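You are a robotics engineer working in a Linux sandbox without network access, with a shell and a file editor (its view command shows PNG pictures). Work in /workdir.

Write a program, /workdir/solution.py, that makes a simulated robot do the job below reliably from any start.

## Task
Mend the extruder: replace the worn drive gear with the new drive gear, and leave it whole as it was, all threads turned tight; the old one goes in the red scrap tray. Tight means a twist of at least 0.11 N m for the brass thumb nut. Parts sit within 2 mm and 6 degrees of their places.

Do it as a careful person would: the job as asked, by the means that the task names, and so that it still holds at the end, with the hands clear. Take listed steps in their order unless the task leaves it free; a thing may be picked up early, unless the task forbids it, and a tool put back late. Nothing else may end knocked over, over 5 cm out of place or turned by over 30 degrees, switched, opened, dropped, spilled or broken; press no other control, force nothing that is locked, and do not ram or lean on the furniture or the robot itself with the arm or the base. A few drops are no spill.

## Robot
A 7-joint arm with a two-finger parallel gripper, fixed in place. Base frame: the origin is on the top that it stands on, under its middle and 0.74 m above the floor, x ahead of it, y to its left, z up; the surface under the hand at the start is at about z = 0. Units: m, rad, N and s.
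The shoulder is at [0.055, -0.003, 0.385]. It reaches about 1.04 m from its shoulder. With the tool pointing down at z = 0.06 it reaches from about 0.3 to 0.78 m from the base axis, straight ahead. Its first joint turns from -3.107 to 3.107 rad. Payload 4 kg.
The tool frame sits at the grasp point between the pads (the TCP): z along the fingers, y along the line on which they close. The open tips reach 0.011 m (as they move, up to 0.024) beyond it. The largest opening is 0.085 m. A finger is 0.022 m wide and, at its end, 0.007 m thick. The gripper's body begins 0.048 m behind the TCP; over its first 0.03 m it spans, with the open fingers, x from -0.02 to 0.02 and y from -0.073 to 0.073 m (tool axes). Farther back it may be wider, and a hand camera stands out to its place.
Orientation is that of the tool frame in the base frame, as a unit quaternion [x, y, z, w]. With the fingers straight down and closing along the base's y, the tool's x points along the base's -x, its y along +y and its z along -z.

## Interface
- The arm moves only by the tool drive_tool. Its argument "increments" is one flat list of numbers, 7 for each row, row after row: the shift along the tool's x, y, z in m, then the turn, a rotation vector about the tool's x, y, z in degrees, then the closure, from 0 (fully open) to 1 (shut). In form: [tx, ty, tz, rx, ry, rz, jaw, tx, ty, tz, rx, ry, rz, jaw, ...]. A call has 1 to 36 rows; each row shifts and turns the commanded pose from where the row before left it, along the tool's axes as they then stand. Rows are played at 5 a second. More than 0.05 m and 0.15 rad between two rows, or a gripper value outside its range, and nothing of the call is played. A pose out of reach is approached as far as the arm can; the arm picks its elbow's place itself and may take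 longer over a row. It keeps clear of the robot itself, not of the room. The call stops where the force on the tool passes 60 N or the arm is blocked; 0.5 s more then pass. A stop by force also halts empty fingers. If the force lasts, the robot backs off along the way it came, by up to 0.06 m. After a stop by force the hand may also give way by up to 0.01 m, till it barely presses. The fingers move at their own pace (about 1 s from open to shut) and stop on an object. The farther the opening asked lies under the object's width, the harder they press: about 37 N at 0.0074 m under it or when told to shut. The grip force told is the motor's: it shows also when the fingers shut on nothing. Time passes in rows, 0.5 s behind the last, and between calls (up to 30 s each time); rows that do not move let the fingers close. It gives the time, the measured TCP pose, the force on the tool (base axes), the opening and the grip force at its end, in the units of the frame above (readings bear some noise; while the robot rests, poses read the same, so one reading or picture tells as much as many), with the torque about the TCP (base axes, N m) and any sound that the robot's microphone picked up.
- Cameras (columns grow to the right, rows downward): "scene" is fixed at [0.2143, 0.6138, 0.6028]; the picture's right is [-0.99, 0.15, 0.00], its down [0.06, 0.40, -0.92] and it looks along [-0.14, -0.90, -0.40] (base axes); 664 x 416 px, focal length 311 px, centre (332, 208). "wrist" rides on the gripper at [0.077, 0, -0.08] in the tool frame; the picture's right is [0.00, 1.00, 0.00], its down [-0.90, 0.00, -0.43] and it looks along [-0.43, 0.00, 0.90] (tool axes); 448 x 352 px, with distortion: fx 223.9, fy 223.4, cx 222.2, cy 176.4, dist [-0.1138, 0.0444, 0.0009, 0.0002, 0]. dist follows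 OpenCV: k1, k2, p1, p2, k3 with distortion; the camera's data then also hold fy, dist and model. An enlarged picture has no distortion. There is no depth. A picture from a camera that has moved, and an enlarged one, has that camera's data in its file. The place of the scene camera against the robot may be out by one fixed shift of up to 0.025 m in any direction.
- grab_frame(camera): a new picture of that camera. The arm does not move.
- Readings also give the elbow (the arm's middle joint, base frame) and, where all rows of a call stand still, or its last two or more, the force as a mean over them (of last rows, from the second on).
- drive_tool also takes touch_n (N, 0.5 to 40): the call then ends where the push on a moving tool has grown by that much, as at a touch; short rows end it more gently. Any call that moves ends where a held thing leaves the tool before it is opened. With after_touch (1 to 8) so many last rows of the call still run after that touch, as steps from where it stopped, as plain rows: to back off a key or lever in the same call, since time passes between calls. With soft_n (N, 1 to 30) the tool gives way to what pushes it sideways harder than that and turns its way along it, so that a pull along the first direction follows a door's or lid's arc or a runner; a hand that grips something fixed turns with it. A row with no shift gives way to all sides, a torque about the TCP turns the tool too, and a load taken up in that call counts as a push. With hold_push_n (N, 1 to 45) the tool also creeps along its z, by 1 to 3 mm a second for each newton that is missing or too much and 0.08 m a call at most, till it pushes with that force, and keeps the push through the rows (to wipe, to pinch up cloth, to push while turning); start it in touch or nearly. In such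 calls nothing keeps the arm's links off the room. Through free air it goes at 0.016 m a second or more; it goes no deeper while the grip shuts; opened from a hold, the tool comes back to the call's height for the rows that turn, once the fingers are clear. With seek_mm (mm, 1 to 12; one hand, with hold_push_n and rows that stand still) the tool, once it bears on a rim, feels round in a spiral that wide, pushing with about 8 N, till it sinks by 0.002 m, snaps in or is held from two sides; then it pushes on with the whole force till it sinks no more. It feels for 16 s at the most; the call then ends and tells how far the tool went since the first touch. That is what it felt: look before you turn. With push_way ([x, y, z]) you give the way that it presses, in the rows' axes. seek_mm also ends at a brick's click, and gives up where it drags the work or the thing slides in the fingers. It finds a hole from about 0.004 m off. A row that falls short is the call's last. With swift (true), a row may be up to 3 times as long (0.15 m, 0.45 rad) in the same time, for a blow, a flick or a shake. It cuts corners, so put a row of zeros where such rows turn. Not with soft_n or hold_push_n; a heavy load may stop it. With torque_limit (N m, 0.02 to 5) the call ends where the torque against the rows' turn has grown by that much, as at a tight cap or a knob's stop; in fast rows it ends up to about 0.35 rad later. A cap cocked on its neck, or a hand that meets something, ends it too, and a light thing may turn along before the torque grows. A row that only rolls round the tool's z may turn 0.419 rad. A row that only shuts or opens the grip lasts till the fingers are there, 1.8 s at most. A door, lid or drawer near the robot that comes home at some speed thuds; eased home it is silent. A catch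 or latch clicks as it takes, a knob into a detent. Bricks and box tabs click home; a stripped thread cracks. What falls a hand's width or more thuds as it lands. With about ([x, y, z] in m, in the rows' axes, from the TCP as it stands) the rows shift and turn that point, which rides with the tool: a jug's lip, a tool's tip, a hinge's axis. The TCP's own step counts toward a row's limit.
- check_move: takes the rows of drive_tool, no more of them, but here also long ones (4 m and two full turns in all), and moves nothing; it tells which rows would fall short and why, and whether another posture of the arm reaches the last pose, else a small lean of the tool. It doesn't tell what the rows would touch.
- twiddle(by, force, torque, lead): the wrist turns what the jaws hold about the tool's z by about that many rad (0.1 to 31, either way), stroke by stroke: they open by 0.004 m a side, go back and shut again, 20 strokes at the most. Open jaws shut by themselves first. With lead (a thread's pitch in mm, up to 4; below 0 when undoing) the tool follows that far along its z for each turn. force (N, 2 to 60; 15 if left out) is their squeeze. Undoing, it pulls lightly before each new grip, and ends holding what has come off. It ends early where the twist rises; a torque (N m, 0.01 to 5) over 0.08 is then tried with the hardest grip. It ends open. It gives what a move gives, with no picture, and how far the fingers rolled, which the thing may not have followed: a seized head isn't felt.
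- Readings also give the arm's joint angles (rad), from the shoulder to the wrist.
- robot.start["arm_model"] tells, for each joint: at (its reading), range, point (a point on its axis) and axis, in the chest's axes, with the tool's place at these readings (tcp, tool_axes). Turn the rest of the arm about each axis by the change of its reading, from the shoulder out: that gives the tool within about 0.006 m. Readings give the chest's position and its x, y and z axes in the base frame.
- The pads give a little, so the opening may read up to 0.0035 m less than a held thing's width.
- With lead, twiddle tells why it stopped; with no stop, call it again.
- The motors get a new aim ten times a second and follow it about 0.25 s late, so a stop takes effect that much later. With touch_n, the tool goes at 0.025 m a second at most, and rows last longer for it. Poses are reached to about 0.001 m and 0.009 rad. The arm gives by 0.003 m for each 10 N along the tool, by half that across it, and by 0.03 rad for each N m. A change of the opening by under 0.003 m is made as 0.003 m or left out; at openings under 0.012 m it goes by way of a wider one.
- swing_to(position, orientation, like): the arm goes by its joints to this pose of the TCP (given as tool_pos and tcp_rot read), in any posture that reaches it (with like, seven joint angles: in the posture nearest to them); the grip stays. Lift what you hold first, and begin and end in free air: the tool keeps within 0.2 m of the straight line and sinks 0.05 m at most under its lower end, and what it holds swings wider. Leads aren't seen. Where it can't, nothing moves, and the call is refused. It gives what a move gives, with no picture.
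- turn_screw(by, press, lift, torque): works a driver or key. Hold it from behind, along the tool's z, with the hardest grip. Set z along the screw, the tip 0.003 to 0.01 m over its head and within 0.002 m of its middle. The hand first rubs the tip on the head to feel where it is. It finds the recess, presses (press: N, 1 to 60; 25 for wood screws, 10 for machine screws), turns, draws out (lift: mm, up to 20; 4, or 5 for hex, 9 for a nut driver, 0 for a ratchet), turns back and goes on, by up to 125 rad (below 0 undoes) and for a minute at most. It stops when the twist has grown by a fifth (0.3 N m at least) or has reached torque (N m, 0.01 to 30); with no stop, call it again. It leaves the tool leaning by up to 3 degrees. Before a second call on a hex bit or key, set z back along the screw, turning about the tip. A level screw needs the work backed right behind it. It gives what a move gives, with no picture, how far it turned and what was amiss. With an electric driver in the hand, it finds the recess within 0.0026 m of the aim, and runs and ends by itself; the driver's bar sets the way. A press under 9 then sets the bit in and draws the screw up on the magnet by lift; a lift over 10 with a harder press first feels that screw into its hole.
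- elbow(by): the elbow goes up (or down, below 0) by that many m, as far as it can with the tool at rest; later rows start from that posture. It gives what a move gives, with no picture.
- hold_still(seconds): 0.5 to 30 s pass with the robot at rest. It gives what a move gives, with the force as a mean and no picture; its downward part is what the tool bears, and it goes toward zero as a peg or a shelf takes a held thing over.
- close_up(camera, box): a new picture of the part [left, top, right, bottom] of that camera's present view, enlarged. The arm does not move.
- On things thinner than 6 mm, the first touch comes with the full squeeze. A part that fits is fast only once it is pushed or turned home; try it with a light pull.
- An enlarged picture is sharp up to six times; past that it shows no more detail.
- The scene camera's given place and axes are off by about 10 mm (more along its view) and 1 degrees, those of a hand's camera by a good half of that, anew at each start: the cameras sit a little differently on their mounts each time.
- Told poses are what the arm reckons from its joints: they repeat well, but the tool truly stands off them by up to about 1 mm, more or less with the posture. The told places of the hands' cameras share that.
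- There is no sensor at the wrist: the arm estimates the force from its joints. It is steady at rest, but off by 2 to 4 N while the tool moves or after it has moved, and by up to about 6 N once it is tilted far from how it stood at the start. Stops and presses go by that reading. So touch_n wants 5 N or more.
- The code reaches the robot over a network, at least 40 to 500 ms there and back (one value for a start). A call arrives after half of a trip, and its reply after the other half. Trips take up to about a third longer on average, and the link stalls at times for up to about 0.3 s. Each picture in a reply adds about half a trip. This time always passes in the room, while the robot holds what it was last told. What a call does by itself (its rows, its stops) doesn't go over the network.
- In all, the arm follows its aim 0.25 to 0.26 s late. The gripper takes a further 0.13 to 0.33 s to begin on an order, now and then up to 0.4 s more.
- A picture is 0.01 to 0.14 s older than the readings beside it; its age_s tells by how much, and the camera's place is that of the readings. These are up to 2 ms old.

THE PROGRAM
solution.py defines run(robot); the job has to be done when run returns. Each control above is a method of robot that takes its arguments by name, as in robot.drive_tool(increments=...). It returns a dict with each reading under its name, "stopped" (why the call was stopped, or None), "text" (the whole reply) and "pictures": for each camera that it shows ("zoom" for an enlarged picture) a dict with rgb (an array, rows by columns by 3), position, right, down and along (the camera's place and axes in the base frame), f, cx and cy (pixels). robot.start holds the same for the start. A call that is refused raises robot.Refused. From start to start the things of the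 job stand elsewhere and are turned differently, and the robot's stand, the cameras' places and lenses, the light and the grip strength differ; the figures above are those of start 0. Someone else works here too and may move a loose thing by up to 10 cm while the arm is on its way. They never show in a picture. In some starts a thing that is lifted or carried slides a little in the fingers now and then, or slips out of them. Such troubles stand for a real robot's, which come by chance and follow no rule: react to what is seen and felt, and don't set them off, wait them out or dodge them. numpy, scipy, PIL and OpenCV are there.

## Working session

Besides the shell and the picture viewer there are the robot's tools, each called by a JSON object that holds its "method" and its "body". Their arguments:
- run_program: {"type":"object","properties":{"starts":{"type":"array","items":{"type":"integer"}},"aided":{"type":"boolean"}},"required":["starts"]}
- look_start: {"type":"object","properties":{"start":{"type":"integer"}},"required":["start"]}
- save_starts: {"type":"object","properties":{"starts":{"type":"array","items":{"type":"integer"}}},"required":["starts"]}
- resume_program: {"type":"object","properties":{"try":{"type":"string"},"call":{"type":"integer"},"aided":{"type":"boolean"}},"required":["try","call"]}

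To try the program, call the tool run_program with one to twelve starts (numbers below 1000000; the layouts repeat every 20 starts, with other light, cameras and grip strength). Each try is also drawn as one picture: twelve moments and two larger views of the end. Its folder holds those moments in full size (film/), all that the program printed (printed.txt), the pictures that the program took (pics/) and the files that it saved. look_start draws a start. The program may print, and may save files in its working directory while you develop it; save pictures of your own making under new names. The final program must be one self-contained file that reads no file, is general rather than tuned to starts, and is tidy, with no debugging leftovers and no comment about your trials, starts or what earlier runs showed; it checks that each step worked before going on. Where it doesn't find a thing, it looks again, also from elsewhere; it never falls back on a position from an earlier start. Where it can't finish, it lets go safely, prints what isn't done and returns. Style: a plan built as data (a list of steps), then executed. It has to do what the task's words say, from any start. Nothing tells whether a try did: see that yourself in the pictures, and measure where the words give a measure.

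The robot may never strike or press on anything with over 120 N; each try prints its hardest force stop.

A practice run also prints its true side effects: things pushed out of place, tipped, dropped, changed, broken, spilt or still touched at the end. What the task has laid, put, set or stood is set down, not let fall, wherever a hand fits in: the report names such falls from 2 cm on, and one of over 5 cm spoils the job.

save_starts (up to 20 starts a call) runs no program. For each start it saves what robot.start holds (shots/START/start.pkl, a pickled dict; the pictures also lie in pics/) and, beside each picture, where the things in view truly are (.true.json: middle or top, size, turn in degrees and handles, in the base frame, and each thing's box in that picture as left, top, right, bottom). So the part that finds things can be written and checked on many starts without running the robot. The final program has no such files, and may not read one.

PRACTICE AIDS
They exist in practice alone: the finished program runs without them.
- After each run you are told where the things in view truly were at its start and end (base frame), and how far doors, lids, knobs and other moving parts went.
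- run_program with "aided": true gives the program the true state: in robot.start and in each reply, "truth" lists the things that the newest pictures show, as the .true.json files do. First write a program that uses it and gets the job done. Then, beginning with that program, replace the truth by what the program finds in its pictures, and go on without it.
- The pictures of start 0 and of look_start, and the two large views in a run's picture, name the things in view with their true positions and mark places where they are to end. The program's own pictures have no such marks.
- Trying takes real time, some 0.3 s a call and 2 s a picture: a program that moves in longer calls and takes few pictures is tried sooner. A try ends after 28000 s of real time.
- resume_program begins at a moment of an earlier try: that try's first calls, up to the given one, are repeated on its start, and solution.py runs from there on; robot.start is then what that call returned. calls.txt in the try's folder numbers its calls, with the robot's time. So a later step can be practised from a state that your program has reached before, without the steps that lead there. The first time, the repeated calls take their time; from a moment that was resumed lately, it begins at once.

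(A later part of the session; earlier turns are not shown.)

{"method": "run_program", "body": {"starts": [1,2,3,5,10,15,17,19], "aided": true}}

```text
start 1: the program ran to its end; ended at 64 s after 50 calls; force stops 0; side effects: none; picture: runs/008_start1/film.png
truly, at the start (base frame, m): new drive gear middle [0.171, 0.242, 0.007], turned -158.0 degrees; extruder heat sink middle [0.317, 0.15, 0.069], turned -135.0 degrees; extruder fan middle [0.317, 0.15, 0.079], turned -135.0 degrees; brass thumb nut middle [0.317, 0.172, 0.089], turned -135.0 degrees; brass thumb nut middle [0.317, 0.128, 0.089], turned -135.0 degrees; red scrap tray top [0.338, 0.327, 0.004], turned -135.0 degrees; leaflet middle [0.438, -0.102, 0.133], turned -142.0 degrees
truly, at the end (base frame, m): new drive gear middle [0.171, 0.242, 0.007], turned -158.0 degrees; extruder heat sink middle [0.317, 0.15, 0.069], turned -135.0 degrees; extruder fan middle [0.317, 0.15, 0.079], turned -135.0 degrees; brass thumb nut middle [0.317, 0.172, 0.089], turned -135.0 degrees; brass thumb nut middle [0.317, 0.128, 0.089], turned -135.0 degrees; red scrap tray top [0.338, 0.327, 0.004], turned -135.0 degrees; red scrap tray middle [0.338, 0.327, 0.01], turned -135.0 degrees; leaflet middle [0.438, -0.102, 0.133], turned -142.0 degrees; nozzle case middle [0.458, 0.426, 0.025], turned -135.0 degrees; nozzle wire case middle [0.43, 0.489, 0.031], turned -135.0 degrees; bed spray bottle middle [0.508, 0.532, 0.05], turned -135.0 degrees
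p=[0.2967 0.172  0.3297] err [ 0.9132  0.7868 -0.3   ] [-0.2346  0.1032  0.0723] F=[1.4, -0.2, 0.2] T=[-0.18, 0.03, -0.15] w=0.0851 gf=0.0 None []
[go] t=13.7 p=[0.2318 0.2353 0.1999] err [-0.3472  0.4472 -0.1   ] [-0.3077  0.1913 -0.2504] F=[2.0, -0.4, 1.0] T=[0.21, 0.16, 0.07] w=0.0851 gf=0.0 None []
[grip] t=14.8 p=[0.232  0.2349 0.1999] err [-0.1472  0.0472 -0.1   ] [-0.0732  0.0882 -0.0891] F=[1.9, -0.8, 0.6] T=[0.18, 0.2, 0.05] w=0.0851 gf=0.1 None ['mean force: [1.95, -0.84, 0.54]']
[grip] t=16.9 p=[0.232  0.2349 0.1998] err [-0.1472  0.0472 -0.2   ] [-0.0732  0.0882 -0.0891] F=[2.0, -0.8, 0.6] T=[0.16, 0.24, 0.06] w=0.0503 gf=0.1 None ['mean force: [1.94, -0.86, 0.56]']
[grip] t=18.9 p=[0.232  0.2349 0.1998] err [-0.1472  0.0472 -0.2   ] [-0.0732  0.0882 -0.0891] F=[2.0, -0.8, 0.5] T=[0.17, 0.23, 0.05] w=0.0203 gf=0.1 None ['mean force: [1.97, -0.84, 0.57]']
[go] t=21.3 p=[0.3172 0.1505 0.2498] err [ 0.2  0.5 -0.2] [ 0.1614 -0.015   0.0723] F=[-0.1, 0.6, -0.7] T=[-0.02, 0.03, -0.26] w=0.0847 gf=0.1 None []
[go] t=23.7 p=[0.3177 0.1504 0.2496] err [ 0.7  0.4 -0.4] [ 0.1678  0.1935 -0.2273] F=[2.1, -0.4, 0.4] T=[0.11, 0.32, -0.07] w=0.0847 gf=0.0 None []
[go] t=25.6 p=[0.3176 0.1507 0.1394] err [ 0.6  0.7 -0.6] [0.062  0.1496 0.134 ] F=[0.2, -0.7, 1.7] T=[-0.02, -0.15, -0.03] w=0.0847 gf=0.1 None []
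[go] t=27.2 p=[0.2899 0.1226 0.1406] err [1.1843 0.8843 0.6   ] [ 0.1497 -0.062   0.0282] F=[3.3, -0.8, 1.2] T=[0.38, 0.47, -0.09] w=0.0847 gf=0.1 None []
[go] t=29.0 p=[0.2961 0.1864 0.1398] err [ 0.3132  1.0447 -0.2   ] [-0.0438  0.1058  0.0282] F=[1.1, -1.5, 0.9] T=[0.24, 0.24, -0.25] w=0.0847 gf=0.0 None []
[go] t=31.6 p=[0.3176 0.1503 0.14  ] err [0.6 0.3 0. ] [ 0.0855 -0.0762  0.2428] F=[1.4, -0.7, 0.2] T=[0.14, 0.07, -0.21] w=0.0847 gf=0.1 None []
[go] t=34.0 p=[0.3178 0.1508 0.1401] err [0.8 0.8 0.1] [ 0.18   -0.1823  0.1474] F=[1.3, -0.6, 1.3] T=[0.04, 0.17, -0.33] w=0.0847 gf=0.2 None []
[go] t=36.5 p=[0.282  0.1859 0.2   ] err [0.3553 0.5447 0.    ] [-0.0719 -0.0892  0.0446] F=[1.1, -1.3, -0.5] T=[0.16, 0.1, -0.29] w=0.0847 gf=0.1 None []
[0, 0, 0.00014, 0, 0, 0, 0] [ 0.  -0.1 -2.6] [ 0.0717  0.0894 -0.2505]
[0, 0, 4e-05, 0, 0, 0, 0] [0.1 0.1 0.1] [0. 0. 0.]
[0, 0, 0, 0, 0, 0.14, 0] [0.1 0.  0. ] [-0.1611 -0.0178  3.0972]
[0, 0, 0, 0, 0, 0.04, 0] [ 0.  -0.1  0. ] [ 0.0875 -0.0748  0.4847]
[0, 0, 0, 0, 0, 0.014, 0] [0. 0. 0.] [ 0.0005 -0.0003  0.572 ]
4e-05 every row is in reach
ok
0.0001 every row is in reach
ok
0.0003 every row is in reach
ok

start 2: the program ran to its end; ended at 28 s after 38 calls; force stops 0; side effects: none; picture: runs/008_start2/film.png
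truly, at the start (base frame, m): new drive gear middle [0.335, 0.059, 0.007], turned -150.0 degrees; extruder heat sink middle [0.33, -0.118, 0.069], turned -180.0 degrees; extruder fan middle [0.33, -0.118, 0.079], turned -180.0 degrees; brass thumb nut middle [0.346, -0.102, 0.089], turned -180.0 degrees; brass thumb nut middle [0.314, -0.134, 0.089], turned -180.0 degrees; red scrap tray top [0.47, -0.008, 0.004], turned -180.0 degrees; leaflet middle [0.225, -0.353, 0.133], turned 163.0 degrees
truly, at the end (base frame, m): new drive gear middle [0.335, 0.059, 0.007], turned -150.0 degrees; extruder heat sink middle [0.33, -0.118, 0.069], turned -180.0 degrees; extruder fan middle [0.33, -0.118, 0.079], turned -180.0 degrees; brass thumb nut middle [0.346, -0.102, 0.089], turned -180.0 degrees; brass thumb nut middle [0.314, -0.134, 0.089], turned -180.0 degrees; red scrap tray top [0.47, -0.008, 0.004], turned -180.0 degrees; red scrap tray middle [0.47, -0.008, 0.01], turned -180.0 degrees; leaflet middle [0.225, -0.353, 0.133], turned 163.0 degrees; nozzle case middle [0.625, -0.023, 0.025], turned -180.0 degrees; nozzle wire case middle [0.65, 0.042, 0.031], turned -180.0 degrees; bed spray bottle middle [0.735, 0.017, 0.05], turned 180.0 degrees
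[go] t=1.0 p=[ 0.4044 -0.3646  0.4006] err [ 0.  -0.7  0.6] [-0.1146 -0.1146 -0.0002] F=[0.3, 0.3, 0.7] T=[-0.29, -0.11, 0.02] w=0.0853 gf=0.0 None []
[swing] t=8.4 p=[ 0.2938 -0.1015  0.3598] err [ 0.4525  0.4815 -0.2   ] [-0.1122  0.0234  0.0659] F=[-1.5, 0.1, 1.3] T=[-0.11, -0.22, 0.02] w=0.0853 gf=0.1 None []
[-0.7, -0.065, -0.267, 2.077, -0.017, 1.127, 0.03]
[go] t=10.8 p=[ 0.3301 -0.0881  0.3303] err [ 0.1 -0.1  0.3] [0.1095 0.0339 0.1734] F=[-0.7, 0.5, 1.7] T=[-0.11, -0.23, 0.01] w=0.0853 gf=0.1 None []
[go] t=12.3 p=[0.3298 0.0029 0.2003] err [-0.2  0.9  0.3] [-0.0339  0.1095 -0.1889] F=[-0.6, -0.1, 2.2] T=[-0.15, -0.2, 0.06] w=0.0853 gf=0.0 None []
[grip] t=13.2 p=[0.33   0.0026 0.2006] err [0.  0.6 0.6] [ 0.      0.     -0.1889] F=[-0.6, -0.1, 2.2] T=[-0.15, -0.19, 0.07] w=0.0853 gf=0.0 None ['mean force: [-0.68, -0.08, 2.19]']
[grip] t=15.0 p=[0.3299 0.0026 0.2006] err [-0.1  0.6  0.6] [ 0.      0.     -0.1889] F=[-0.7, -0.1, 2.2] T=[-0.14, -0.2, 0.08] w=0.0505 gf=0.0 None ['mean force: [-0.68, -0.07, 2.22]']
[grip] t=16.6 p=[0.33   0.0026 0.2006] err [0.  0.6 0.6] [ 0.      0.     -0.1889] F=[-0.6, -0.1, 2.3] T=[-0.15, -0.19, 0.07] w=0.0203 gf=0.1 None ['mean force: [-0.67, -0.11, 2.25]']
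[go] t=18.5 p=[ 0.33   -0.1187  0.2503] err [ 0.  -0.7  0.3] [ 0.2865 -0.1511 -0.0794] F=[-0.7, 2.9, -0.5] T=[-0.5, -0.1, 0.06] w=0.0853 gf=0.0 None []
[go] t=20.3 p=[ 0.3298 -0.1179  0.2506] err [-0.2  0.1  0.6] [ 0.3438 -0.2292 -0.1146] F=[-0.5, 1.2, 1.6] T=[-0.52, -0.29, 0.03] w=0.0853 gf=0.0 None []
[go] t=21.7 p=[ 0.3291 -0.1181  0.14  ] err [-0.9 -0.1  0. ] [0.3438 0.     0.    ] F=[-0.8, -0.5, 1.0] T=[-0.17, -0.2, 0.02] w=0.0853 gf=0.1 None []
[go] t=22.7 p=[ 0.2894 -0.118   0.1408] err [-0.6  0.   0.8] [ 0.2292 -0.2292  0.    ] F=[0.0, 1.1, 2.0] T=[-0.29, -0.13, -0.03] w=0.0853 gf=0.1 None []
[go] t=24.1 p=[ 0.3395 -0.0779  0.1404] err [-0.5  0.1  0.4] [ 0.      0.     -0.1146] F=[-0.3, 1.2, 0.5] T=[-0.1, -0.12, 0.11] w=0.0853 gf=0.1 None []
[go] t=26.3 p=[ 0.3294 -0.1178  0.1405] err [-0.6  0.2  0.5] [-0.1032 -0.0498 -0.1272] F=[0.3, 2.2, 0.1] T=[-0.61, -0.06, -0.07] w=0.0853 gf=0.2 None []
[go] t=28.2 p=[ 0.3304 -0.1186  0.1404] err [ 0.4 -0.6  0.4] [-0.0966  0.2374 -0.1844] F=[-0.4, 2.4, 1.0] T=[-0.37, -0.06, -0.12] w=0.0853 gf=0.1 None []

start 3: the program ran to its end; ended at 27 s after 38 calls; force stops 0; side effects: none; picture: runs/008_start3/film.png
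truly, at the start (base frame, m): new drive gear middle [0.388, 0.372, 0.007], turned -170.0 degrees; extruder heat sink middle [0.43, 0.282, 0.069], turned -180.0 degrees; extruder fan middle [0.43, 0.282, 0.079], turned -180.0 degrees; brass thumb nut middle [0.446, 0.298, 0.089], turned -180.0 degrees; brass thumb nut middle [0.414, 0.266, 0.089], turned -180.0 degrees; red scrap tray top [0.57, 0.392, 0.004], turned 180.0 degrees; red scrap tray middle [0.57, 0.392, 0.01], turned 180.0 degrees
truly, at the end (base frame, m): new drive gear middle [0.388, 0.372, 0.007], turned -170.0 degrees; extruder heat sink middle [0.43, 0.282, 0.069], turned -180.0 degrees; extruder fan middle [0.43, 0.282, 0.079], turned -180.0 degrees; brass thumb nut middle [0.446, 0.298, 0.089], turned -180.0 degrees; brass thumb nut middle [0.414, 0.266, 0.089], turned -180.0 degrees; red scrap tray top [0.57, 0.392, 0.004], turned 180.0 degrees; red scrap tray middle [0.57, 0.392, 0.01], turned 180.0 degrees; leaflet middle [0.386, 0.056, 0.133], turned 172.0 degrees; nozzle case middle [0.725, 0.377, 0.025], turned 180.0 degrees; nozzle wire case middle [0.75, 0.442, 0.031], turned 180.0 degrees; bed spray bottle middle [0.835, 0.417, 0.05], turned 180.0 degrees
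[go] t=1.2 p=[0.2687 0.4725 0.4005] err [0.1 0.1 0.5] [0.1146 0.     0.    ] F=[-0.7, 0.2, -1.2] T=[-0.03, -0.04, -0.06] w=0.0852 gf=0.1 None []
[swing] t=7.5 p=[0.3984 0.2576 0.3601] err [ 0.2133 -0.1531  0.1   ] [ 0.0367 -0.1086 -0.2259] F=[1.2, -0.1, -2.3] T=[0.06, 0.22, -0.09] w=0.0852 gf=0.0 None []
[0.632, 0.321, -0.019, 1.623, 0.005, 1.197, -0.005]
[go] t=8.8 p=[0.4296 0.3127 0.3299] err [-0.4  0.7 -0.1] [-0.0339  0.1094  0.2827] F=[-0.3, 0.2, -1.2] T=[-0.07, -0.15, -0.09] w=0.0852 gf=0.1 None []
[go] t=10.2 p=[0.4283 0.4025 0.1994] err [-1.7  0.5 -0.6] [-0.0339  0.1094  0.2827] F=[0.1, 1.3, -1.0] T=[-0.18, -0.07, -0.1] w=0.0852 gf=0.0 None []
[grip] t=11.1 p=[0.4285 0.4022 0.1997] err [-1.5  0.2 -0.3] [ 0.1434 -0.0757  0.3169] F=[0.2, 0.3, -1.1] T=[-0.08, -0.01, -0.12] w=0.0852 gf=0.0 None ['mean force: [0.22, 0.43, -1.19]']
[grip] t=13.0 p=[0.4285 0.4022 0.1997] err [-1.5  0.2 -0.3] [ 0.1434 -0.0757  0.3169] F=[0.1, 0.4, -1.0] T=[-0.09, -0.02, -0.11] w=0.0504 gf=0.1 None ['mean force: [0.22, 0.42, -1.22]']
[grip] t=14.6 p=[0.4285 0.4022 0.1997] err [-1.5  0.2 -0.3] [ 0.1434 -0.0757  0.3169] F=[0.3, 0.2, -1.0] T=[-0.07, -0.01, -0.11] w=0.0204 gf=0.0 None ['mean force: [0.26, 0.46, -1.21]']
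[go] t=16.4 p=[0.4295 0.282  0.2502] err [-0.5  0.   0.2] [0.     0.     0.4263] F=[0.9, 1.3, -1.3] T=[-0.15, 0.17, -0.16] w=0.0852 gf=0.1 None []
[go] t=18.3 p=[0.4299 0.2823 0.2495] err [-0.1  0.3 -0.5] [0.     0.2292 0.2292] F=[0.3, 0.7, -2.7] T=[-0.12, 0.09, -0.06] w=0.0852 gf=0.1 None []
[go] t=19.8 p=[0.4295 0.2821 0.1392] err [-0.5  0.1 -0.8] [-0.1146  0.3438  0.3438] F=[-0.5, 0.3, -1.3] T=[-0.05, -0.1, -0.04] w=0.0852 gf=0.2 None []
[go] t=21.0 p=[0.3893 0.2823 0.1398] err [-0.7  0.3 -0.2] [0.     0.2292 0.3438] F=[-0.3, -1.0, -2.0] T=[0.3, -0.14, -0.09] w=0.0852 gf=0.0 None []
[go] t=22.3 p=[0.4391 0.3217 0.1391] err [-0.9 -0.3 -0.9] [-0.2292  0.4584  0.3438] F=[-0.4, -0.4, -1.6] T=[0.02, -0.2, -0.1] w=0.0852 gf=0.1 None []
[go] t=24.6 p=[0.4303 0.2825 0.1398] err [ 0.3  0.5 -0.2] [0.1566 0.203  0.5385] F=[0.0, 0.3, -1.4] T=[0.03, 0.1, -0.12] w=0.0852 gf=0.1 None []
[go] t=26.6 p=[0.4295 0.2819 0.1398] err [-0.5 -0.1 -0.2] [-0.0756 -0.0861  0.3008] F=[0.7, -0.3, -1.6] T=[0.13, 0.13, -0.09] w=0.0852 gf=0.0 None []

start 5: the program ran to its end; ended at 29 s after 38 calls; force stops 0; side effects: none; picture: runs/008_start5/film.png
truly, at the start (base frame, m): new drive gear middle [0.441, -0.345, 0.007], turned 89.0 degrees; extruder heat sink middle [0.332, -0.43, 0.069], turned 90.0 degrees; extruder fan middle [0.332, -0.43, 0.079], turned 90.0 degrees; brass thumb nut middle [0.347, -0.446, 0.089], turned 90.0 degrees; brass thumb nut middle [0.316, -0.415, 0.089], turned 90.0 degrees; red scrap tray top [0.442, -0.57, 0.004], turned 90.0 degrees; leaflet middle [0.147, -0.348, 0.133], turned 101.0 degrees; red scrap tray middle [0.442, -0.57, 0.01], turned 90.0 degrees
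truly, at the end (base frame, m): new drive gear middle [0.441, -0.345, 0.007], turned 89.0 degrees; extruder heat sink middle [0.332, -0.43, 0.069], turned 90.0 degrees; extruder fan middle [0.332, -0.43, 0.079], turned 90.0 degrees; brass thumb nut middle [0.347, -0.446, 0.089], turned 90.0 degrees; brass thumb nut middle [0.316, -0.415, 0.089], turned 90.0 degrees; red scrap tray top [0.442, -0.57, 0.004], turned 90.0 degrees; leaflet middle [0.147, -0.348, 0.133], turned 101.0 degrees; red scrap tray middle [0.442, -0.57, 0.01], turned 90.0 degrees; nozzle wire case middle [0.492, -0.75, 0.031], turned 90.0 degrees; bed spray bottle middle [0.467, -0.835, 0.05], turned 90.0 degrees
[go] t=1.0 p=[ 0.3786 -0.3905  0.4   ] err [ 0.9 -0.1  0. ] [-0.1147  0.0001  0.1145] F=[0.6, 0.4, -0.7] T=[-0.16, 0.04, 0.06] w=0.0851 gf=0.1 None []
[swing] t=8.0 p=[ 0.3104 -0.3958  0.3606] err [-0.2166  0.3954  0.6   ] [ 0.1004 -0.0553 -0.2135] F=[0.8, -0.8, 0.2] T=[0.07, 0.0, 0.32] w=0.0851 gf=0.1 None []
[-1.012, 0.417, 0.0, 1.477, -0.002, 1.25, 0.002]
[go] t=9.3 p=[ 0.3622 -0.4301  0.3286] err [ 0.2 -0.1 -1.4] [-0.0479  0.1549 -0.0707] F=[0.0, -0.8, 0.1] T=[0.0, -0.12, 0.07] w=0.0851 gf=0.1 None []
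[go] t=10.6 p=[ 0.4529 -0.4308  0.199 ] err [ 0.9 -0.8 -1. ] [-0.2562  0.0056 -0.0707] F=[0.3, 0.5, 0.3] T=[-0.2, -0.01, 0.16] w=0.0851 gf=0.0 None []
[grip] t=11.6 p=[ 0.4525 -0.4299  0.1992] err [ 0.5  0.1 -0.8] [-0.2562  0.0056 -0.0707] F=[1.0, -0.1, -0.1] T=[-0.1, 0.07, 0.19] w=0.0851 gf=0.1 None ['mean force: [0.99, -0.15, -0.08]']
[grip] t=13.2 p=[ 0.4525 -0.43    0.1993] err [ 0.5  0.  -0.7] [-0.2563  0.0056  0.4418] F=[-0.2, -0.4, 0.4] T=[-0.08, -0.12, 0.14] w=0.0504 gf=0.1 None ['mean force: [-0.1, -0.39, 0.33]']
[grip] t=14.8 p=[ 0.4525 -0.43    0.1993] err [ 0.5  0.  -0.7] [-0.2563  0.0056  0.4418] F=[-0.2, -0.6, 0.4] T=[-0.07, -0.13, 0.19] w=0.0203 gf=0.1 None ['mean force: [-0.21, -0.44, 0.4]']
[go] t=16.9 p=[ 0.3325 -0.4309  0.249 ] err [ 0.5 -0.9 -1. ] [0.     0.     0.0841] F=[0.3, -0.3, 1.5] T=[-0.07, -0.22, 0.13] w=0.0851 gf=0.0 None []
[go] t=18.7 p=[ 0.3325 -0.4308  0.2496] err [ 0.5 -0.8 -0.4] [ 0.081  -0.081   0.3242] F=[0.3, -0.2, 1.0] T=[-0.03, -0.17, 0.04] w=0.0851 gf=0.1 None []
[go] t=20.9 p=[ 0.3322 -0.4307  0.1393] err [ 0.2 -0.7 -0.7] [ 0.081  -0.081   0.4049] F=[1.0, -0.6, 0.2] T=[0.04, -0.09, 0.18] w=0.0851 gf=0.0 None []
[go] t=22.1 p=[ 0.3322 -0.3911  0.1408] err [ 0.2 -1.1  0.8] [-0.     -0.162   0.4049] F=[0.1, -0.6, 0.6] T=[0.08, -0.26, 0.05] w=0.0851 gf=0.0 None []
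[go] t=23.3 p=[ 0.3724 -0.4411  0.1395] err [ 0.4 -1.1 -0.5] [ 0.3239 -0.      0.4049] F=[-0.4, 0.2, -0.1] T=[-0.13, -0.27, 0.13] w=0.0851 gf=0.1 None []
[go] t=26.3 p=[ 0.3324 -0.4312  0.139 ] err [ 0.4 -1.2 -1. ] [-0.2164  0.0754  0.2593] F=[1.1, 0.1, 1.3] T=[-0.01, 0.04, 0.3] w=0.0851 gf=0.1 None []
[go] t=28.4 p=[ 0.3314 -0.4316  0.1393] err [-0.6 -1.6 -0.7] [-0.3429 -0.0222  0.393 ] F=[0.9, -0.4, 1.0] T=[-0.03, -0.02, 0.16] w=0.0851 gf=0.0 None []

start 10: the program ran to its end; ended at 37 s after 38 calls; force stops 0; side effects: none; picture: runs/008_start10/film.png
truly, at the start (base frame, m): new drive gear middle [0.448, 0.384, 0.007], turned 173.0 degrees; extruder heat sink middle [0.43, 0.282, 0.069], turned -180.0 degrees; extruder fan middle [0.43, 0.282, 0.079], turned -180.0 degrees; brass thumb nut middle [0.446, 0.298, 0.089], turned -180.0 degrees; brass thumb nut middle [0.414, 0.266, 0.089], turned -180.0 degrees; red scrap tray top [0.57, 0.392, 0.004], turned 180.0 degrees; leaflet middle [0.41, 0.083, 0.133], turned -173.0 degrees; red scrap tray middle [0.57, 0.392, 0.01], turned 180.0 degrees; nozzle case middle [0.725, 0.377, 0.025], turned 180.0 degrees
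truly, at the end (base frame, m): new drive gear middle [0.448, 0.384, 0.007], turned 173.0 degrees; extruder heat sink middle [0.43, 0.282, 0.069], turned -180.0 degrees; extruder fan middle [0.43, 0.282, 0.079], turned -180.0 degrees; brass thumb nut middle [0.446, 0.298, 0.089], turned -180.0 degrees; brass thumb nut middle [0.414, 0.266, 0.089], turned -180.0 degrees; red scrap tray top [0.57, 0.392, 0.004], turned 180.0 degrees; leaflet middle [0.41, 0.083, 0.133], turned -173.0 degrees; red scrap tray middle [0.57, 0.392, 0.01], turned 180.0 degrees; nozzle case middle [0.725, 0.377, 0.025], turned 180.0 degrees; nozzle wire case middle [0.75, 0.442, 0.031], turned 180.0 degrees; bed spray bottle middle [0.835, 0.417, 0.05], turned 180.0 degrees
[go] t=1.3 p=[0.4777 0.2577 0.4001] err [-0.3 -0.1  0.1] [0. 0. 0.] F=[0.8, 0.5, 0.8] T=[0.04, -0.13, -0.04] w=0.0851 gf=0.1 None []
[swing] t=9.4 p=[0.3986 0.2581 0.36  ] err [0.4133 0.3469 0.    ] [-0.1452  0.0719  0.245 ] F=[2.0, 1.1, 2.4] T=[0.01, 0.19, 0.14] w=0.0851 gf=0.0 None []
[0.649, 0.323, -0.002, 1.621, 0.003, 1.199, 0.003]
[go] t=11.4 p=[0.4298 0.3113 0.3295] err [-0.2 -0.7 -0.5] [ 0.1094  0.0338 -0.0794] F=[1.2, -0.9, 1.5] T=[0.1, 0.0, -0.02] w=0.0851 gf=0.0 None []
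[go] t=13.0 p=[0.4308 0.4023 0.2002] err [0.8 0.3 0.2] [-0.1094 -0.0338 -0.0794] F=[1.3, 1.5, 1.5] T=[-0.2, -0.17, -0.03] w=0.0851 gf=0.0 None []
[grip] t=14.2 p=[0.4303 0.4021 0.2003] err [0.3 0.1 0.3] [ 0.1094  0.0338 -0.0794] F=[1.7, 1.1, -0.3] T=[-0.06, -0.05, -0.02] w=0.0851 gf=0.1 None ['mean force: [1.71, 1.11, -0.35]']
[grip] t=16.6 p=[0.4303 0.4021 0.2002] err [0.3 0.1 0.2] [ 0.1094  0.0338 -0.0794] F=[1.7, 1.1, -0.4] T=[-0.06, -0.05, -0.01] w=0.0504 gf=0.1 None ['mean force: [1.71, 1.09, -0.37]']
[grip] t=19.0 p=[0.4303 0.4025 0.2001] err [0.3 0.5 0.1] [ 0.1094  0.0338 -0.0794] F=[1.7, 1.1, -0.3] T=[-0.06, -0.06, -0.01] w=0.0203 gf=0.0 None ['mean force: [1.73, 1.1, -0.36]']
[go] t=22.3 p=[0.4303 0.2816 0.2491] err [ 0.3 -0.4 -0.9] [ 0.2866 -0.1512 -0.1889] F=[1.5, 0.5, 1.0] T=[-0.08, 0.06, 0.09] w=0.0851 gf=0.0 None []
[go] t=24.7 p=[0.4299 0.2817 0.2492] err [-0.1 -0.3 -0.8] [ 0.2292 -0.2292 -0.3438] F=[-0.4, 1.9, 0.9] T=[-0.18, -0.26, -0.07] w=0.0851 gf=0.1 None []
[go] t=27.5 p=[0.4297 0.2819 0.1403] err [-0.3 -0.1  0.3] [ 0.2292 -0.2292 -0.1146] F=[1.8, 0.0, 1.8] T=[0.02, -0.01, 0.13] w=0.0851 gf=0.1 None []
[go] t=29.0 p=[0.3896 0.2825 0.1402] err [-0.4  0.5  0.2] [ 0.2292 -0.2292 -0.2292] F=[2.0, -0.1, 0.4] T=[0.23, 0.06, 0.15] w=0.0851 gf=0.0 None []
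[go] t=30.8 p=[0.4403 0.322  0.1406] err [0.3 0.  0.6] [ 0.1146  0.     -0.2292] F=[0.6, -0.4, -0.7] T=[0.12, -0.17, 0.15] w=0.0851 gf=0.1 None []
[go] t=33.7 p=[0.4295 0.2817 0.1399] err [-0.5 -0.3 -0.1] [ 0.2029 -0.1565 -0.1272] F=[0.8, 0.7, 0.7] T=[0.01, -0.01, 0.14] w=0.0851 gf=0.0 None []
[go] t=36.3 p=[0.4299 0.2817 0.1401] err [-0.1 -0.3  0.1] [ 0.1721 -0.1512 -0.1087] F=[1.8, 1.1, -1.1] T=[-0.14, -0.04, 0.04] w=0.0851 gf=0.1 None []

start 15: the program ran to its end; ended at 35 s after 38 calls; force stops 0; side effects: none; picture: runs/008_start15/film.png
truly, at the start (base frame, m): new drive gear middle [0.376, -0.425, 0.007], turned 111.0 degrees; extruder heat sink middle [0.282, -0.43, 0.069], turned 90.0 degrees; extruder fan middle [0.282, -0.43, 0.079], turned 90.0 degrees; brass thumb nut middle [0.298, -0.446, 0.089], turned 90.0 degrees; brass thumb nut middle [0.266, -0.414, 0.089], turned 90.0 degrees; red scrap tray top [0.392, -0.57, 0.004], turned 90.0 degrees; red scrap tray middle [0.392, -0.57, 0.01], turned 90.0 degrees; leaflet middle [0.078, -0.392, 0.133], turned 89.0 degrees; nozzle case middle [0.377, -0.725, 0.025], turned 90.0 degrees
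truly, at the end (base frame, m): new drive gear middle [0.376, -0.425, 0.007], turned 111.0 degrees; extruder heat sink middle [0.282, -0.43, 0.069], turned 90.0 degrees; extruder fan middle [0.282, -0.43, 0.079], turned 90.0 degrees; brass thumb nut middle [0.298, -0.446, 0.089], turned 90.0 degrees; brass thumb nut middle [0.266, -0.414, 0.089], turned 90.0 degrees; red scrap tray top [0.392, -0.57, 0.004], turned 90.0 degrees; leaflet middle [0.078, -0.392, 0.133], turned 89.0 degrees; red scrap tray middle [0.392, -0.57, 0.01], turned 90.0 degrees; nozzle case middle [0.377, -0.725, 0.025], turned 90.0 degrees; nozzle wire case middle [0.442, -0.75, 0.031], turned 90.0 degrees; bed spray bottle middle [0.417, -0.835, 0.05], turned 90.0 degrees
[go] t=1.4 p=[ 0.3994 -0.3695  0.4004] err [-0.1 -0.6  0.4] [-0.1146 -0.0001 -0.0001] F=[1.0, -1.1, -1.6] T=[0.19, 0.01, -0.05] w=0.0853 gf=0.1 None []
[swing] t=8.9 p=[ 0.2637 -0.3946  0.3601] err [ 0.0499 -0.1427  0.1   ] [ 0.0979 -0.0596 -0.2361] F=[0.2, -0.7, 0.1] T=[0.14, -0.11, 0.05] w=0.0853 gf=0.1 None []
[-1.115, 0.365, -0.024, 1.559, 0.007, 1.22, -0.007]
[go] t=10.8 p=[ 0.3128 -0.4297  0.3297] err [ 0.8  0.3 -0.3] [ 0.2561 -0.0056  0.3402] F=[0.5, 0.1, 0.5] T=[-0.1, -0.05, 0.0] w=0.0853 gf=0.0 None []
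[go] t=12.5 p=[ 0.4025 -0.4299  0.1992] err [ 0.5  0.1 -0.8] [0.0535 0.1013 0.3402] F=[0.3, -0.4, 0.7] T=[0.04, 0.03, 0.09] w=0.0853 gf=0.1 None []
[grip] t=13.7 p=[ 0.402  -0.43    0.1999] err [ 0.   0.  -0.1] [ 0.1014 -0.0535  0.1855] F=[0.2, -0.2, 0.7] T=[0.08, 0.02, 0.09] w=0.0853 gf=0.0 None ['mean force: [0.24, -0.24, 0.58]']
[grip] t=16.1 p=[ 0.402  -0.43    0.1998] err [ 0.   0.  -0.2] [ 0.1014 -0.0535  0.1855] F=[0.2, 0.1, 0.6] T=[0.04, 0.03, 0.08] w=0.0505 gf=0.1 None ['mean force: [0.2, -0.23, 0.56]']
[grip] t=18.5 p=[ 0.402  -0.43    0.1998] err [ 0.   0.  -0.2] [ 0.1014 -0.0535  0.1855] F=[0.2, -0.3, 0.5] T=[0.08, 0.04, 0.09] w=0.0205 gf=0.0 None ['mean force: [0.25, -0.25, 0.54]']
[go] t=21.2 p=[ 0.282  -0.43    0.2502] err [0.  0.  0.2] [-0.4111 -0.0423  0.1855] F=[-0.9, 0.2, 0.2] T=[-0.07, -0.1, 0.09] w=0.0853 gf=0.1 None []
[go] t=23.6 p=[ 0.2825 -0.4301  0.2499] err [ 0.5 -0.1 -0.1] [-0.162  0.     0.081] F=[-1.3, 0.8, 0.6] T=[-0.17, -0.22, 0.08] w=0.0853 gf=0.1 None []
[go] t=25.6 p=[ 0.2814 -0.4301  0.1398] err [-0.6 -0.1 -0.2] [-0.081   0.081   0.1621] F=[-0.2, -0.9, 2.5] T=[0.14, -0.17, 0.01] w=0.0853 gf=0.0 None []
[go] t=27.2 p=[ 0.2817 -0.39    0.1395] err [-0.3  0.  -0.5] [-0.3242  0.      0.3242] F=[-0.9, -1.5, 0.2] T=[0.14, -0.43, 0.02] w=0.0853 gf=0.1 None []
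[go] t=29.0 p=[ 0.322  -0.4402  0.1401] err [ 0.  -0.2  0.1] [-0.081   0.2431  0.3242] F=[-0.8, 0.7, 0.0] T=[-0.18, -0.19, 0.1] w=0.0853 gf=0.0 None []
[go] t=31.8 p=[ 0.2819 -0.4304  0.1399] err [-0.1 -0.4 -0.1] [-0.0754 -0.2164  0.2593] F=[-0.7, -0.1, 0.0] T=[-0.01, -0.14, 0.04] w=0.0853 gf=0.0 None []
[go] t=34.4 p=[ 0.2818 -0.4305  0.1395] err [-0.2 -0.5 -0.5] [-0.3429 -0.0222  0.5072] F=[-1.4, -0.8, -1.0] T=[0.06, -0.4, -0.09] w=0.0853 gf=0.2 None []

start 17: the program ran to its end; ended at 36 s after 38 calls; force stops 0; side effects: none; picture: runs/008_start17/film.png
truly, at the start (base frame, m): new drive gear middle [0.443, -0.453, 0.007], turned 64.0 degrees; extruder heat sink middle [0.282, -0.43, 0.069], turned 90.0 degrees; extruder fan middle [0.282, -0.43, 0.079], turned 90.0 degrees; brass thumb nut middle [0.297, -0.446, 0.089], turned 90.0 degrees; brass thumb nut middle [0.266, -0.415, 0.089], turned 90.0 degrees; red scrap tray top [0.392, -0.57, 0.004], turned 90.0 degrees; leaflet middle [0.0, -0.367, 0.133], turned 110.0 degrees; red scrap tray middle [0.392, -0.57, 0.01], turned 90.0 degrees
truly, at the end (base frame, m): new drive gear middle [0.443, -0.453, 0.007], turned 64.0 degrees; extruder heat sink middle [0.282, -0.43, 0.069], turned 90.0 degrees; extruder fan middle [0.282, -0.43, 0.079], turned 90.0 degrees; brass thumb nut middle [0.297, -0.446, 0.089], turned 90.0 degrees; brass thumb nut middle [0.266, -0.415, 0.089], turned 90.0 degrees; red scrap tray top [0.392, -0.57, 0.004], turned 90.0 degrees; red scrap tray middle [0.392, -0.57, 0.01], turned 90.0 degrees; leaflet middle [0.0, -0.367, 0.133], turned 110.0 degrees; nozzle case middle [0.377, -0.725, 0.025], turned 90.0 degrees; nozzle wire case middle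 [0.442, -0.75, 0.031], turned 90.0 degrees; bed spray bottle middle [0.417, -0.835, 0.05], turned 90.0 degrees
[go] t=0.8 p=[ 0.2548 -0.3805  0.4002] err [-0.2  0.1  0.2] [0. 0. 0.] F=[-0.1, 1.8, -2.9] T=[-0.29, -0.05, -0.02] w=0.085 gf=0.0 None []
[swing] t=7.6 p=[ 0.2634 -0.394   0.36  ] err [-0.2501  0.4573  0.    ] [ 0.2552 -0.0213 -0.3338] F=[-0.3, -0.6, -0.2] T=[-0.01, -0.04, 0.05] w=0.085 gf=0.0 None []
[-1.1, 0.363, -0.003, 1.56, 0.0, 1.222, -0.002]
[go] t=9.6 p=[ 0.3132 -0.4303  0.3299] err [ 1.2 -0.3 -0.1] [0.0056 0.256  0.4948] F=[-2.0, 0.4, -1.9] T=[-0.11, -0.33, -0.05] w=0.085 gf=0.0 None []
[go] t=11.2 p=[ 0.4033 -0.4306  0.2   ] err [ 1.3 -0.6  0. ] [-0.2027  0.1069  0.3402] F=[-0.9, -0.7, -1.4] T=[0.04, -0.19, -0.05] w=0.085 gf=0.0 None []
[grip] t=12.5 p=[ 0.4027 -0.4301  0.2005] err [ 0.7 -0.1  0.5] [-0.2561  0.0056  0.3402] F=[-1.4, -1.0, -1.1] T=[0.1, -0.24, -0.02] w=0.085 gf=0.1 None ['mean force: [-1.44, -0.96, -1.11]']
[grip] t=14.9 p=[ 0.4027 -0.43    0.2004] err [0.7 0.  0.4] [-0.2561  0.0056  0.3402] F=[-1.4, -1.0, -1.1] T=[0.09, -0.24, 0.0] w=0.0503 gf=0.1 None ['mean force: [-1.46, -1.0, -1.12]']
[grip] t=17.4 p=[ 0.4027 -0.4301  0.2004] err [ 0.7 -0.1  0.4] [-0.2561  0.0056  0.3402] F=[-1.4, -1.0, -1.1] T=[0.1, -0.24, -0.01] w=0.0203 gf=0.0 None ['mean force: [-1.45, -1.0, -1.1]']
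[go] t=20.8 p=[ 0.2828 -0.4315  0.2505] err [ 0.8 -1.5  0.5] [-0.3097 -0.0958  0.4418] F=[-0.1, -0.9, -1.2] T=[0.07, -0.04, 0.02] w=0.085 gf=0.0 None []
[go] t=23.2 p=[ 0.2831 -0.4312  0.25  ] err [ 1.1 -1.2  0. ] [-0.3239  0.      0.4049] F=[-0.3, 0.6, -0.3] T=[-0.21, -0.02, -0.07] w=0.085 gf=0.2 None []
[go] t=25.5 p=[ 0.2833 -0.4315  0.1398] err [ 1.3 -1.5 -0.2] [-0.1621  0.      0.3242] F=[-1.6, 1.1, -1.5] T=[-0.29, -0.25, 0.0] w=0.085 gf=0.0 None []
[go] t=27.2 p=[ 0.2828 -0.3915  0.1394] err [ 0.8 -1.5 -0.6] [-0.4052 -0.081   0.3242] F=[0.1, -2.2, -2.1] T=[0.28, 0.03, -0.02] w=0.085 gf=0.1 None []
[go] t=29.9 p=[ 0.3219 -0.4411  0.1394] err [-0.1 -1.1 -0.6] [-0.1621  0.      0.3242] F=[-1.9, 0.3, -2.7] T=[-0.02, -0.31, -0.11] w=0.085 gf=0.1 None []
[go] t=32.8 p=[ 0.2814 -0.4312  0.1401] err [-0.6 -1.2  0.1] [-0.4001 -0.1033  0.2593] F=[-0.1, -0.2, -1.4] T=[-0.02, 0.01, -0.07] w=0.085 gf=0.0 None []
[go] t=35.5 p=[ 0.2824 -0.4313  0.1397] err [ 0.4 -1.3 -0.3] [-0.4647  0.0847  0.393 ] F=[-0.9, -0.1, 0.0] T=[0.02, -0.14, -0.03] w=0.085 gf=0.2 None []

start 19: the program ran to its end; ended at 30 s after 38 calls; force stops 0; side effects: none; picture: runs/008_start19/film.png
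truly, at the start (base frame, m): new drive gear middle [0.444, -0.434, 0.007], turned 78.0 degrees; extruder heat sink middle [0.282, -0.43, 0.069], turned 90.0 degrees; extruder fan middle [0.282, -0.43, 0.079], turned 90.0 degrees; brass thumb nut middle [0.297, -0.446, 0.089], turned 90.0 degrees; brass thumb nut middle [0.266, -0.415, 0.089], turned 90.0 degrees; red scrap tray top [0.392, -0.57, 0.004], turned 90.0 degrees; leaflet middle [0.086, -0.367, 0.133], turned 99.0 degrees; red scrap tray middle [0.392, -0.57, 0.01], turned 90.0 degrees; nozzle case middle [0.377, -0.725, 0.025], turned 90.0 degrees
truly, at the end (base frame, m): extruder heat sink middle [0.282, -0.43, 0.069], turned 90.0 degrees; extruder fan middle [0.282, -0.43, 0.079], turned 90.0 degrees; brass thumb nut middle [0.297, -0.446, 0.089], turned 90.0 degrees; brass thumb nut middle [0.266, -0.415, 0.089], turned 90.0 degrees; red scrap tray top [0.392, -0.57, 0.004], turned 90.0 degrees; leaflet middle [0.086, -0.367, 0.133], turned 99.0 degrees; red scrap tray middle [0.392, -0.57, 0.01], turned 90.0 degrees; nozzle case middle [0.377, -0.725, 0.025], turned 90.0 degrees; nozzle wire case middle [0.442, -0.75, 0.031], turned 90.0 degrees; bed spray bottle middle [0.417, -0.835, 0.05], turned 90.0 degrees
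[go] t=1.2 p=[ 0.0898 -0.5192  0.4006] err [ 0.  -0.4  0.6] [-0.2292  0.0002  0.    ] F=[0.3, -0.8, -1.1] T=[0.0, 0.05, 0.07] w=0.0852 gf=0.1 None []
[swing] t=6.7 p=[ 0.2637 -0.3945  0.3603] err [ 0.0499 -0.0427  0.3   ] [ 0.0596  0.0979 -0.2361] F=[0.1, 0.3, -0.7] T=[-0.22, -0.11, 0.14] w=0.0852 gf=0.1 None []
[-1.098, 0.363, -0.002, 1.56, 0.003, 1.22, -0.003]
[go] t=8.2 p=[ 0.3121 -0.4299  0.3294] err [ 0.1  0.1 -0.6] [-0.1014  0.0535  0.1855] F=[1.1, 0.0, -1.7] T=[-0.19, 0.22, 0.08] w=0.0852 gf=0.0 None []
[go] t=10.5 p=[ 0.4021 -0.4296  0.201 ] err [0.1 0.4 1. ] [-0.1014  0.0535  0.1855] F=[-0.1, 0.3, -0.1] T=[-0.21, -0.1, 0.07] w=0.0852 gf=0.1 None []
[grip] t=11.5 p=[ 0.4021 -0.4296  0.2009] err [0.1 0.4 0.9] [-0.1014  0.0535  0.1855] F=[-0.2, 0.2, -0.1] T=[-0.19, -0.1, 0.07] w=0.0852 gf=0.1 None ['mean force: [-0.17, 0.19, -0.15]']
[grip] t=13.4 p=[ 0.4021 -0.4296  0.2009] err [0.1 0.4 0.9] [-0.1014  0.0535  0.1855] F=[-0.2, 0.2, -0.2] T=[-0.2, -0.09, 0.06] w=0.0504 gf=0.0 None ['mean force: [-0.18, 0.21, -0.17]']
[grip] t=15.3 p=[ 0.4021 -0.4296  0.2009] err [0.1 0.4 0.9] [-0.1014  0.0535  0.1855] F=[-0.2, 0.2, -0.1] T=[-0.19, -0.09, 0.07] w=0.0204 gf=0.2 None ['mean force: [-0.17, 0.21, -0.16]']
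[go] t=18.2 p=[ 0.2828 -0.4295  0.2491] err [ 0.8  0.5 -0.9] [-0.0535 -0.1013  0.3402] F=[-0.5, -2.6, -0.3] T=[0.17, -0.12, 0.19] w=0.0852 gf=0.0 None []
[go] t=20.4 p=[ 0.2824 -0.4298  0.2493] err [ 0.4  0.2 -0.7] [-0.1621 -0.3242  0.1621] F=[0.2, -0.1, -0.5] T=[-0.12, 0.02, 0.2] w=0.0852 gf=0.0 None []
[go] t=22.2 p=[ 0.283  -0.4304  0.1396] err [ 1.  -0.4 -0.4] [-0.1621 -0.3242  0.1621] F=[0.9, -2.8, -0.6] T=[0.34, 0.14, 0.16] w=0.0852 gf=0.1 None []
[go] t=23.5 p=[ 0.2827 -0.3901  0.1389] err [ 0.7 -0.1 -1.1] [-0.3242 -0.3242  0.1621] F=[1.2, -2.0, 0.2] T=[0.2, 0.12, 0.21] w=0.0852 gf=0.0 None []
[go] t=25.1 p=[ 0.3227 -0.4404  0.1396] err [ 0.7 -0.4 -0.4] [-0.1621 -0.1621  0.1621] F=[0.4, 0.0, 0.7] T=[-0.08, 0.13, 0.21] w=0.0852 gf=0.1 None []
[go] t=27.6 p=[ 0.2824 -0.43    0.1392] err [ 0.4  0.  -0.8] [-0.1837 -0.1788  0.3676] F=[0.6, -0.4, -0.4] T=[-0.02, -0.04, 0.2] w=0.0852 gf=0.0 None []
[go] t=29.9 p=[ 0.2832 -0.4307  0.1396] err [ 1.2 -0.7 -0.4] [-0.2139 -0.2435  0.1644] F=[-0.3, 0.6, 1.0] T=[-0.31, -0.15, 0.12] w=0.0852 gf=0.1 None []
```

```bash
cd /workdir; ls runs; tail -12 runs/*_start1/printed.txt | cut -c1-250 | tail -13
```

```text
002_start1
003_start1
004_start0
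005_start0
006_start0
007_start0
008_start1
008_start10
008_start15
008_start17
008_start19
008_start2
008_start3
008_start5tail: option used in invalid context -- 1
```

```bash
cd /workdir; ls runs/008_start1; cat > dev/sheet.py <<'E'
import cv2, numpy as np
def sheet(ims,out,cols,scale=1.0,labels=None):
    T=[]
    h,w=int(ims[0].shape[0]*scale),int(ims[0].shape[1]*scale)
    for k,i in enumerate(ims):
        if i.ndim==2: i=np.dstack([i]*3)
        t=cv2.resize(np.ascontiguousarray(i).astype(np.uint8),(w,h),interpolation=cv2.INTER_AREA if scale<1 else cv2.INTER_CUBIC)
        if labels: cv2.putText(t,str(labels[k]),(3,14),0,0.45,(255,255,0),1)
        T.append(t)
    while len(T)%cols: T.append(np.zeros((h,w,3),np.uint8))
    cv2.imwrite(out,np.vstack([np.hstack(T[i:i+cols]) for i in range(0,len(T),cols)])[:,:,::-1])
E
python3 - <<'E'
import pickle,sys; sys.path.insert(0,'dev'); from sheet import *
I=[];L=[]
for s in (1,2,3,5,10,15,17,19):
    D=pickle.load(open(f'runs/008_start{s}/data.pkl','rb'))['D']
    for k in (0,2,3,9,14,15):
        I.append(D[k]['pic']['rgb']); L.append(f"{s} {D[k]['tag']}")
sheet(I,'pics/m.png',6,0.62,L)
E
```

```text
calls.txt
data.pkl
film
film.png
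pics
printed.txt
solution.py
```

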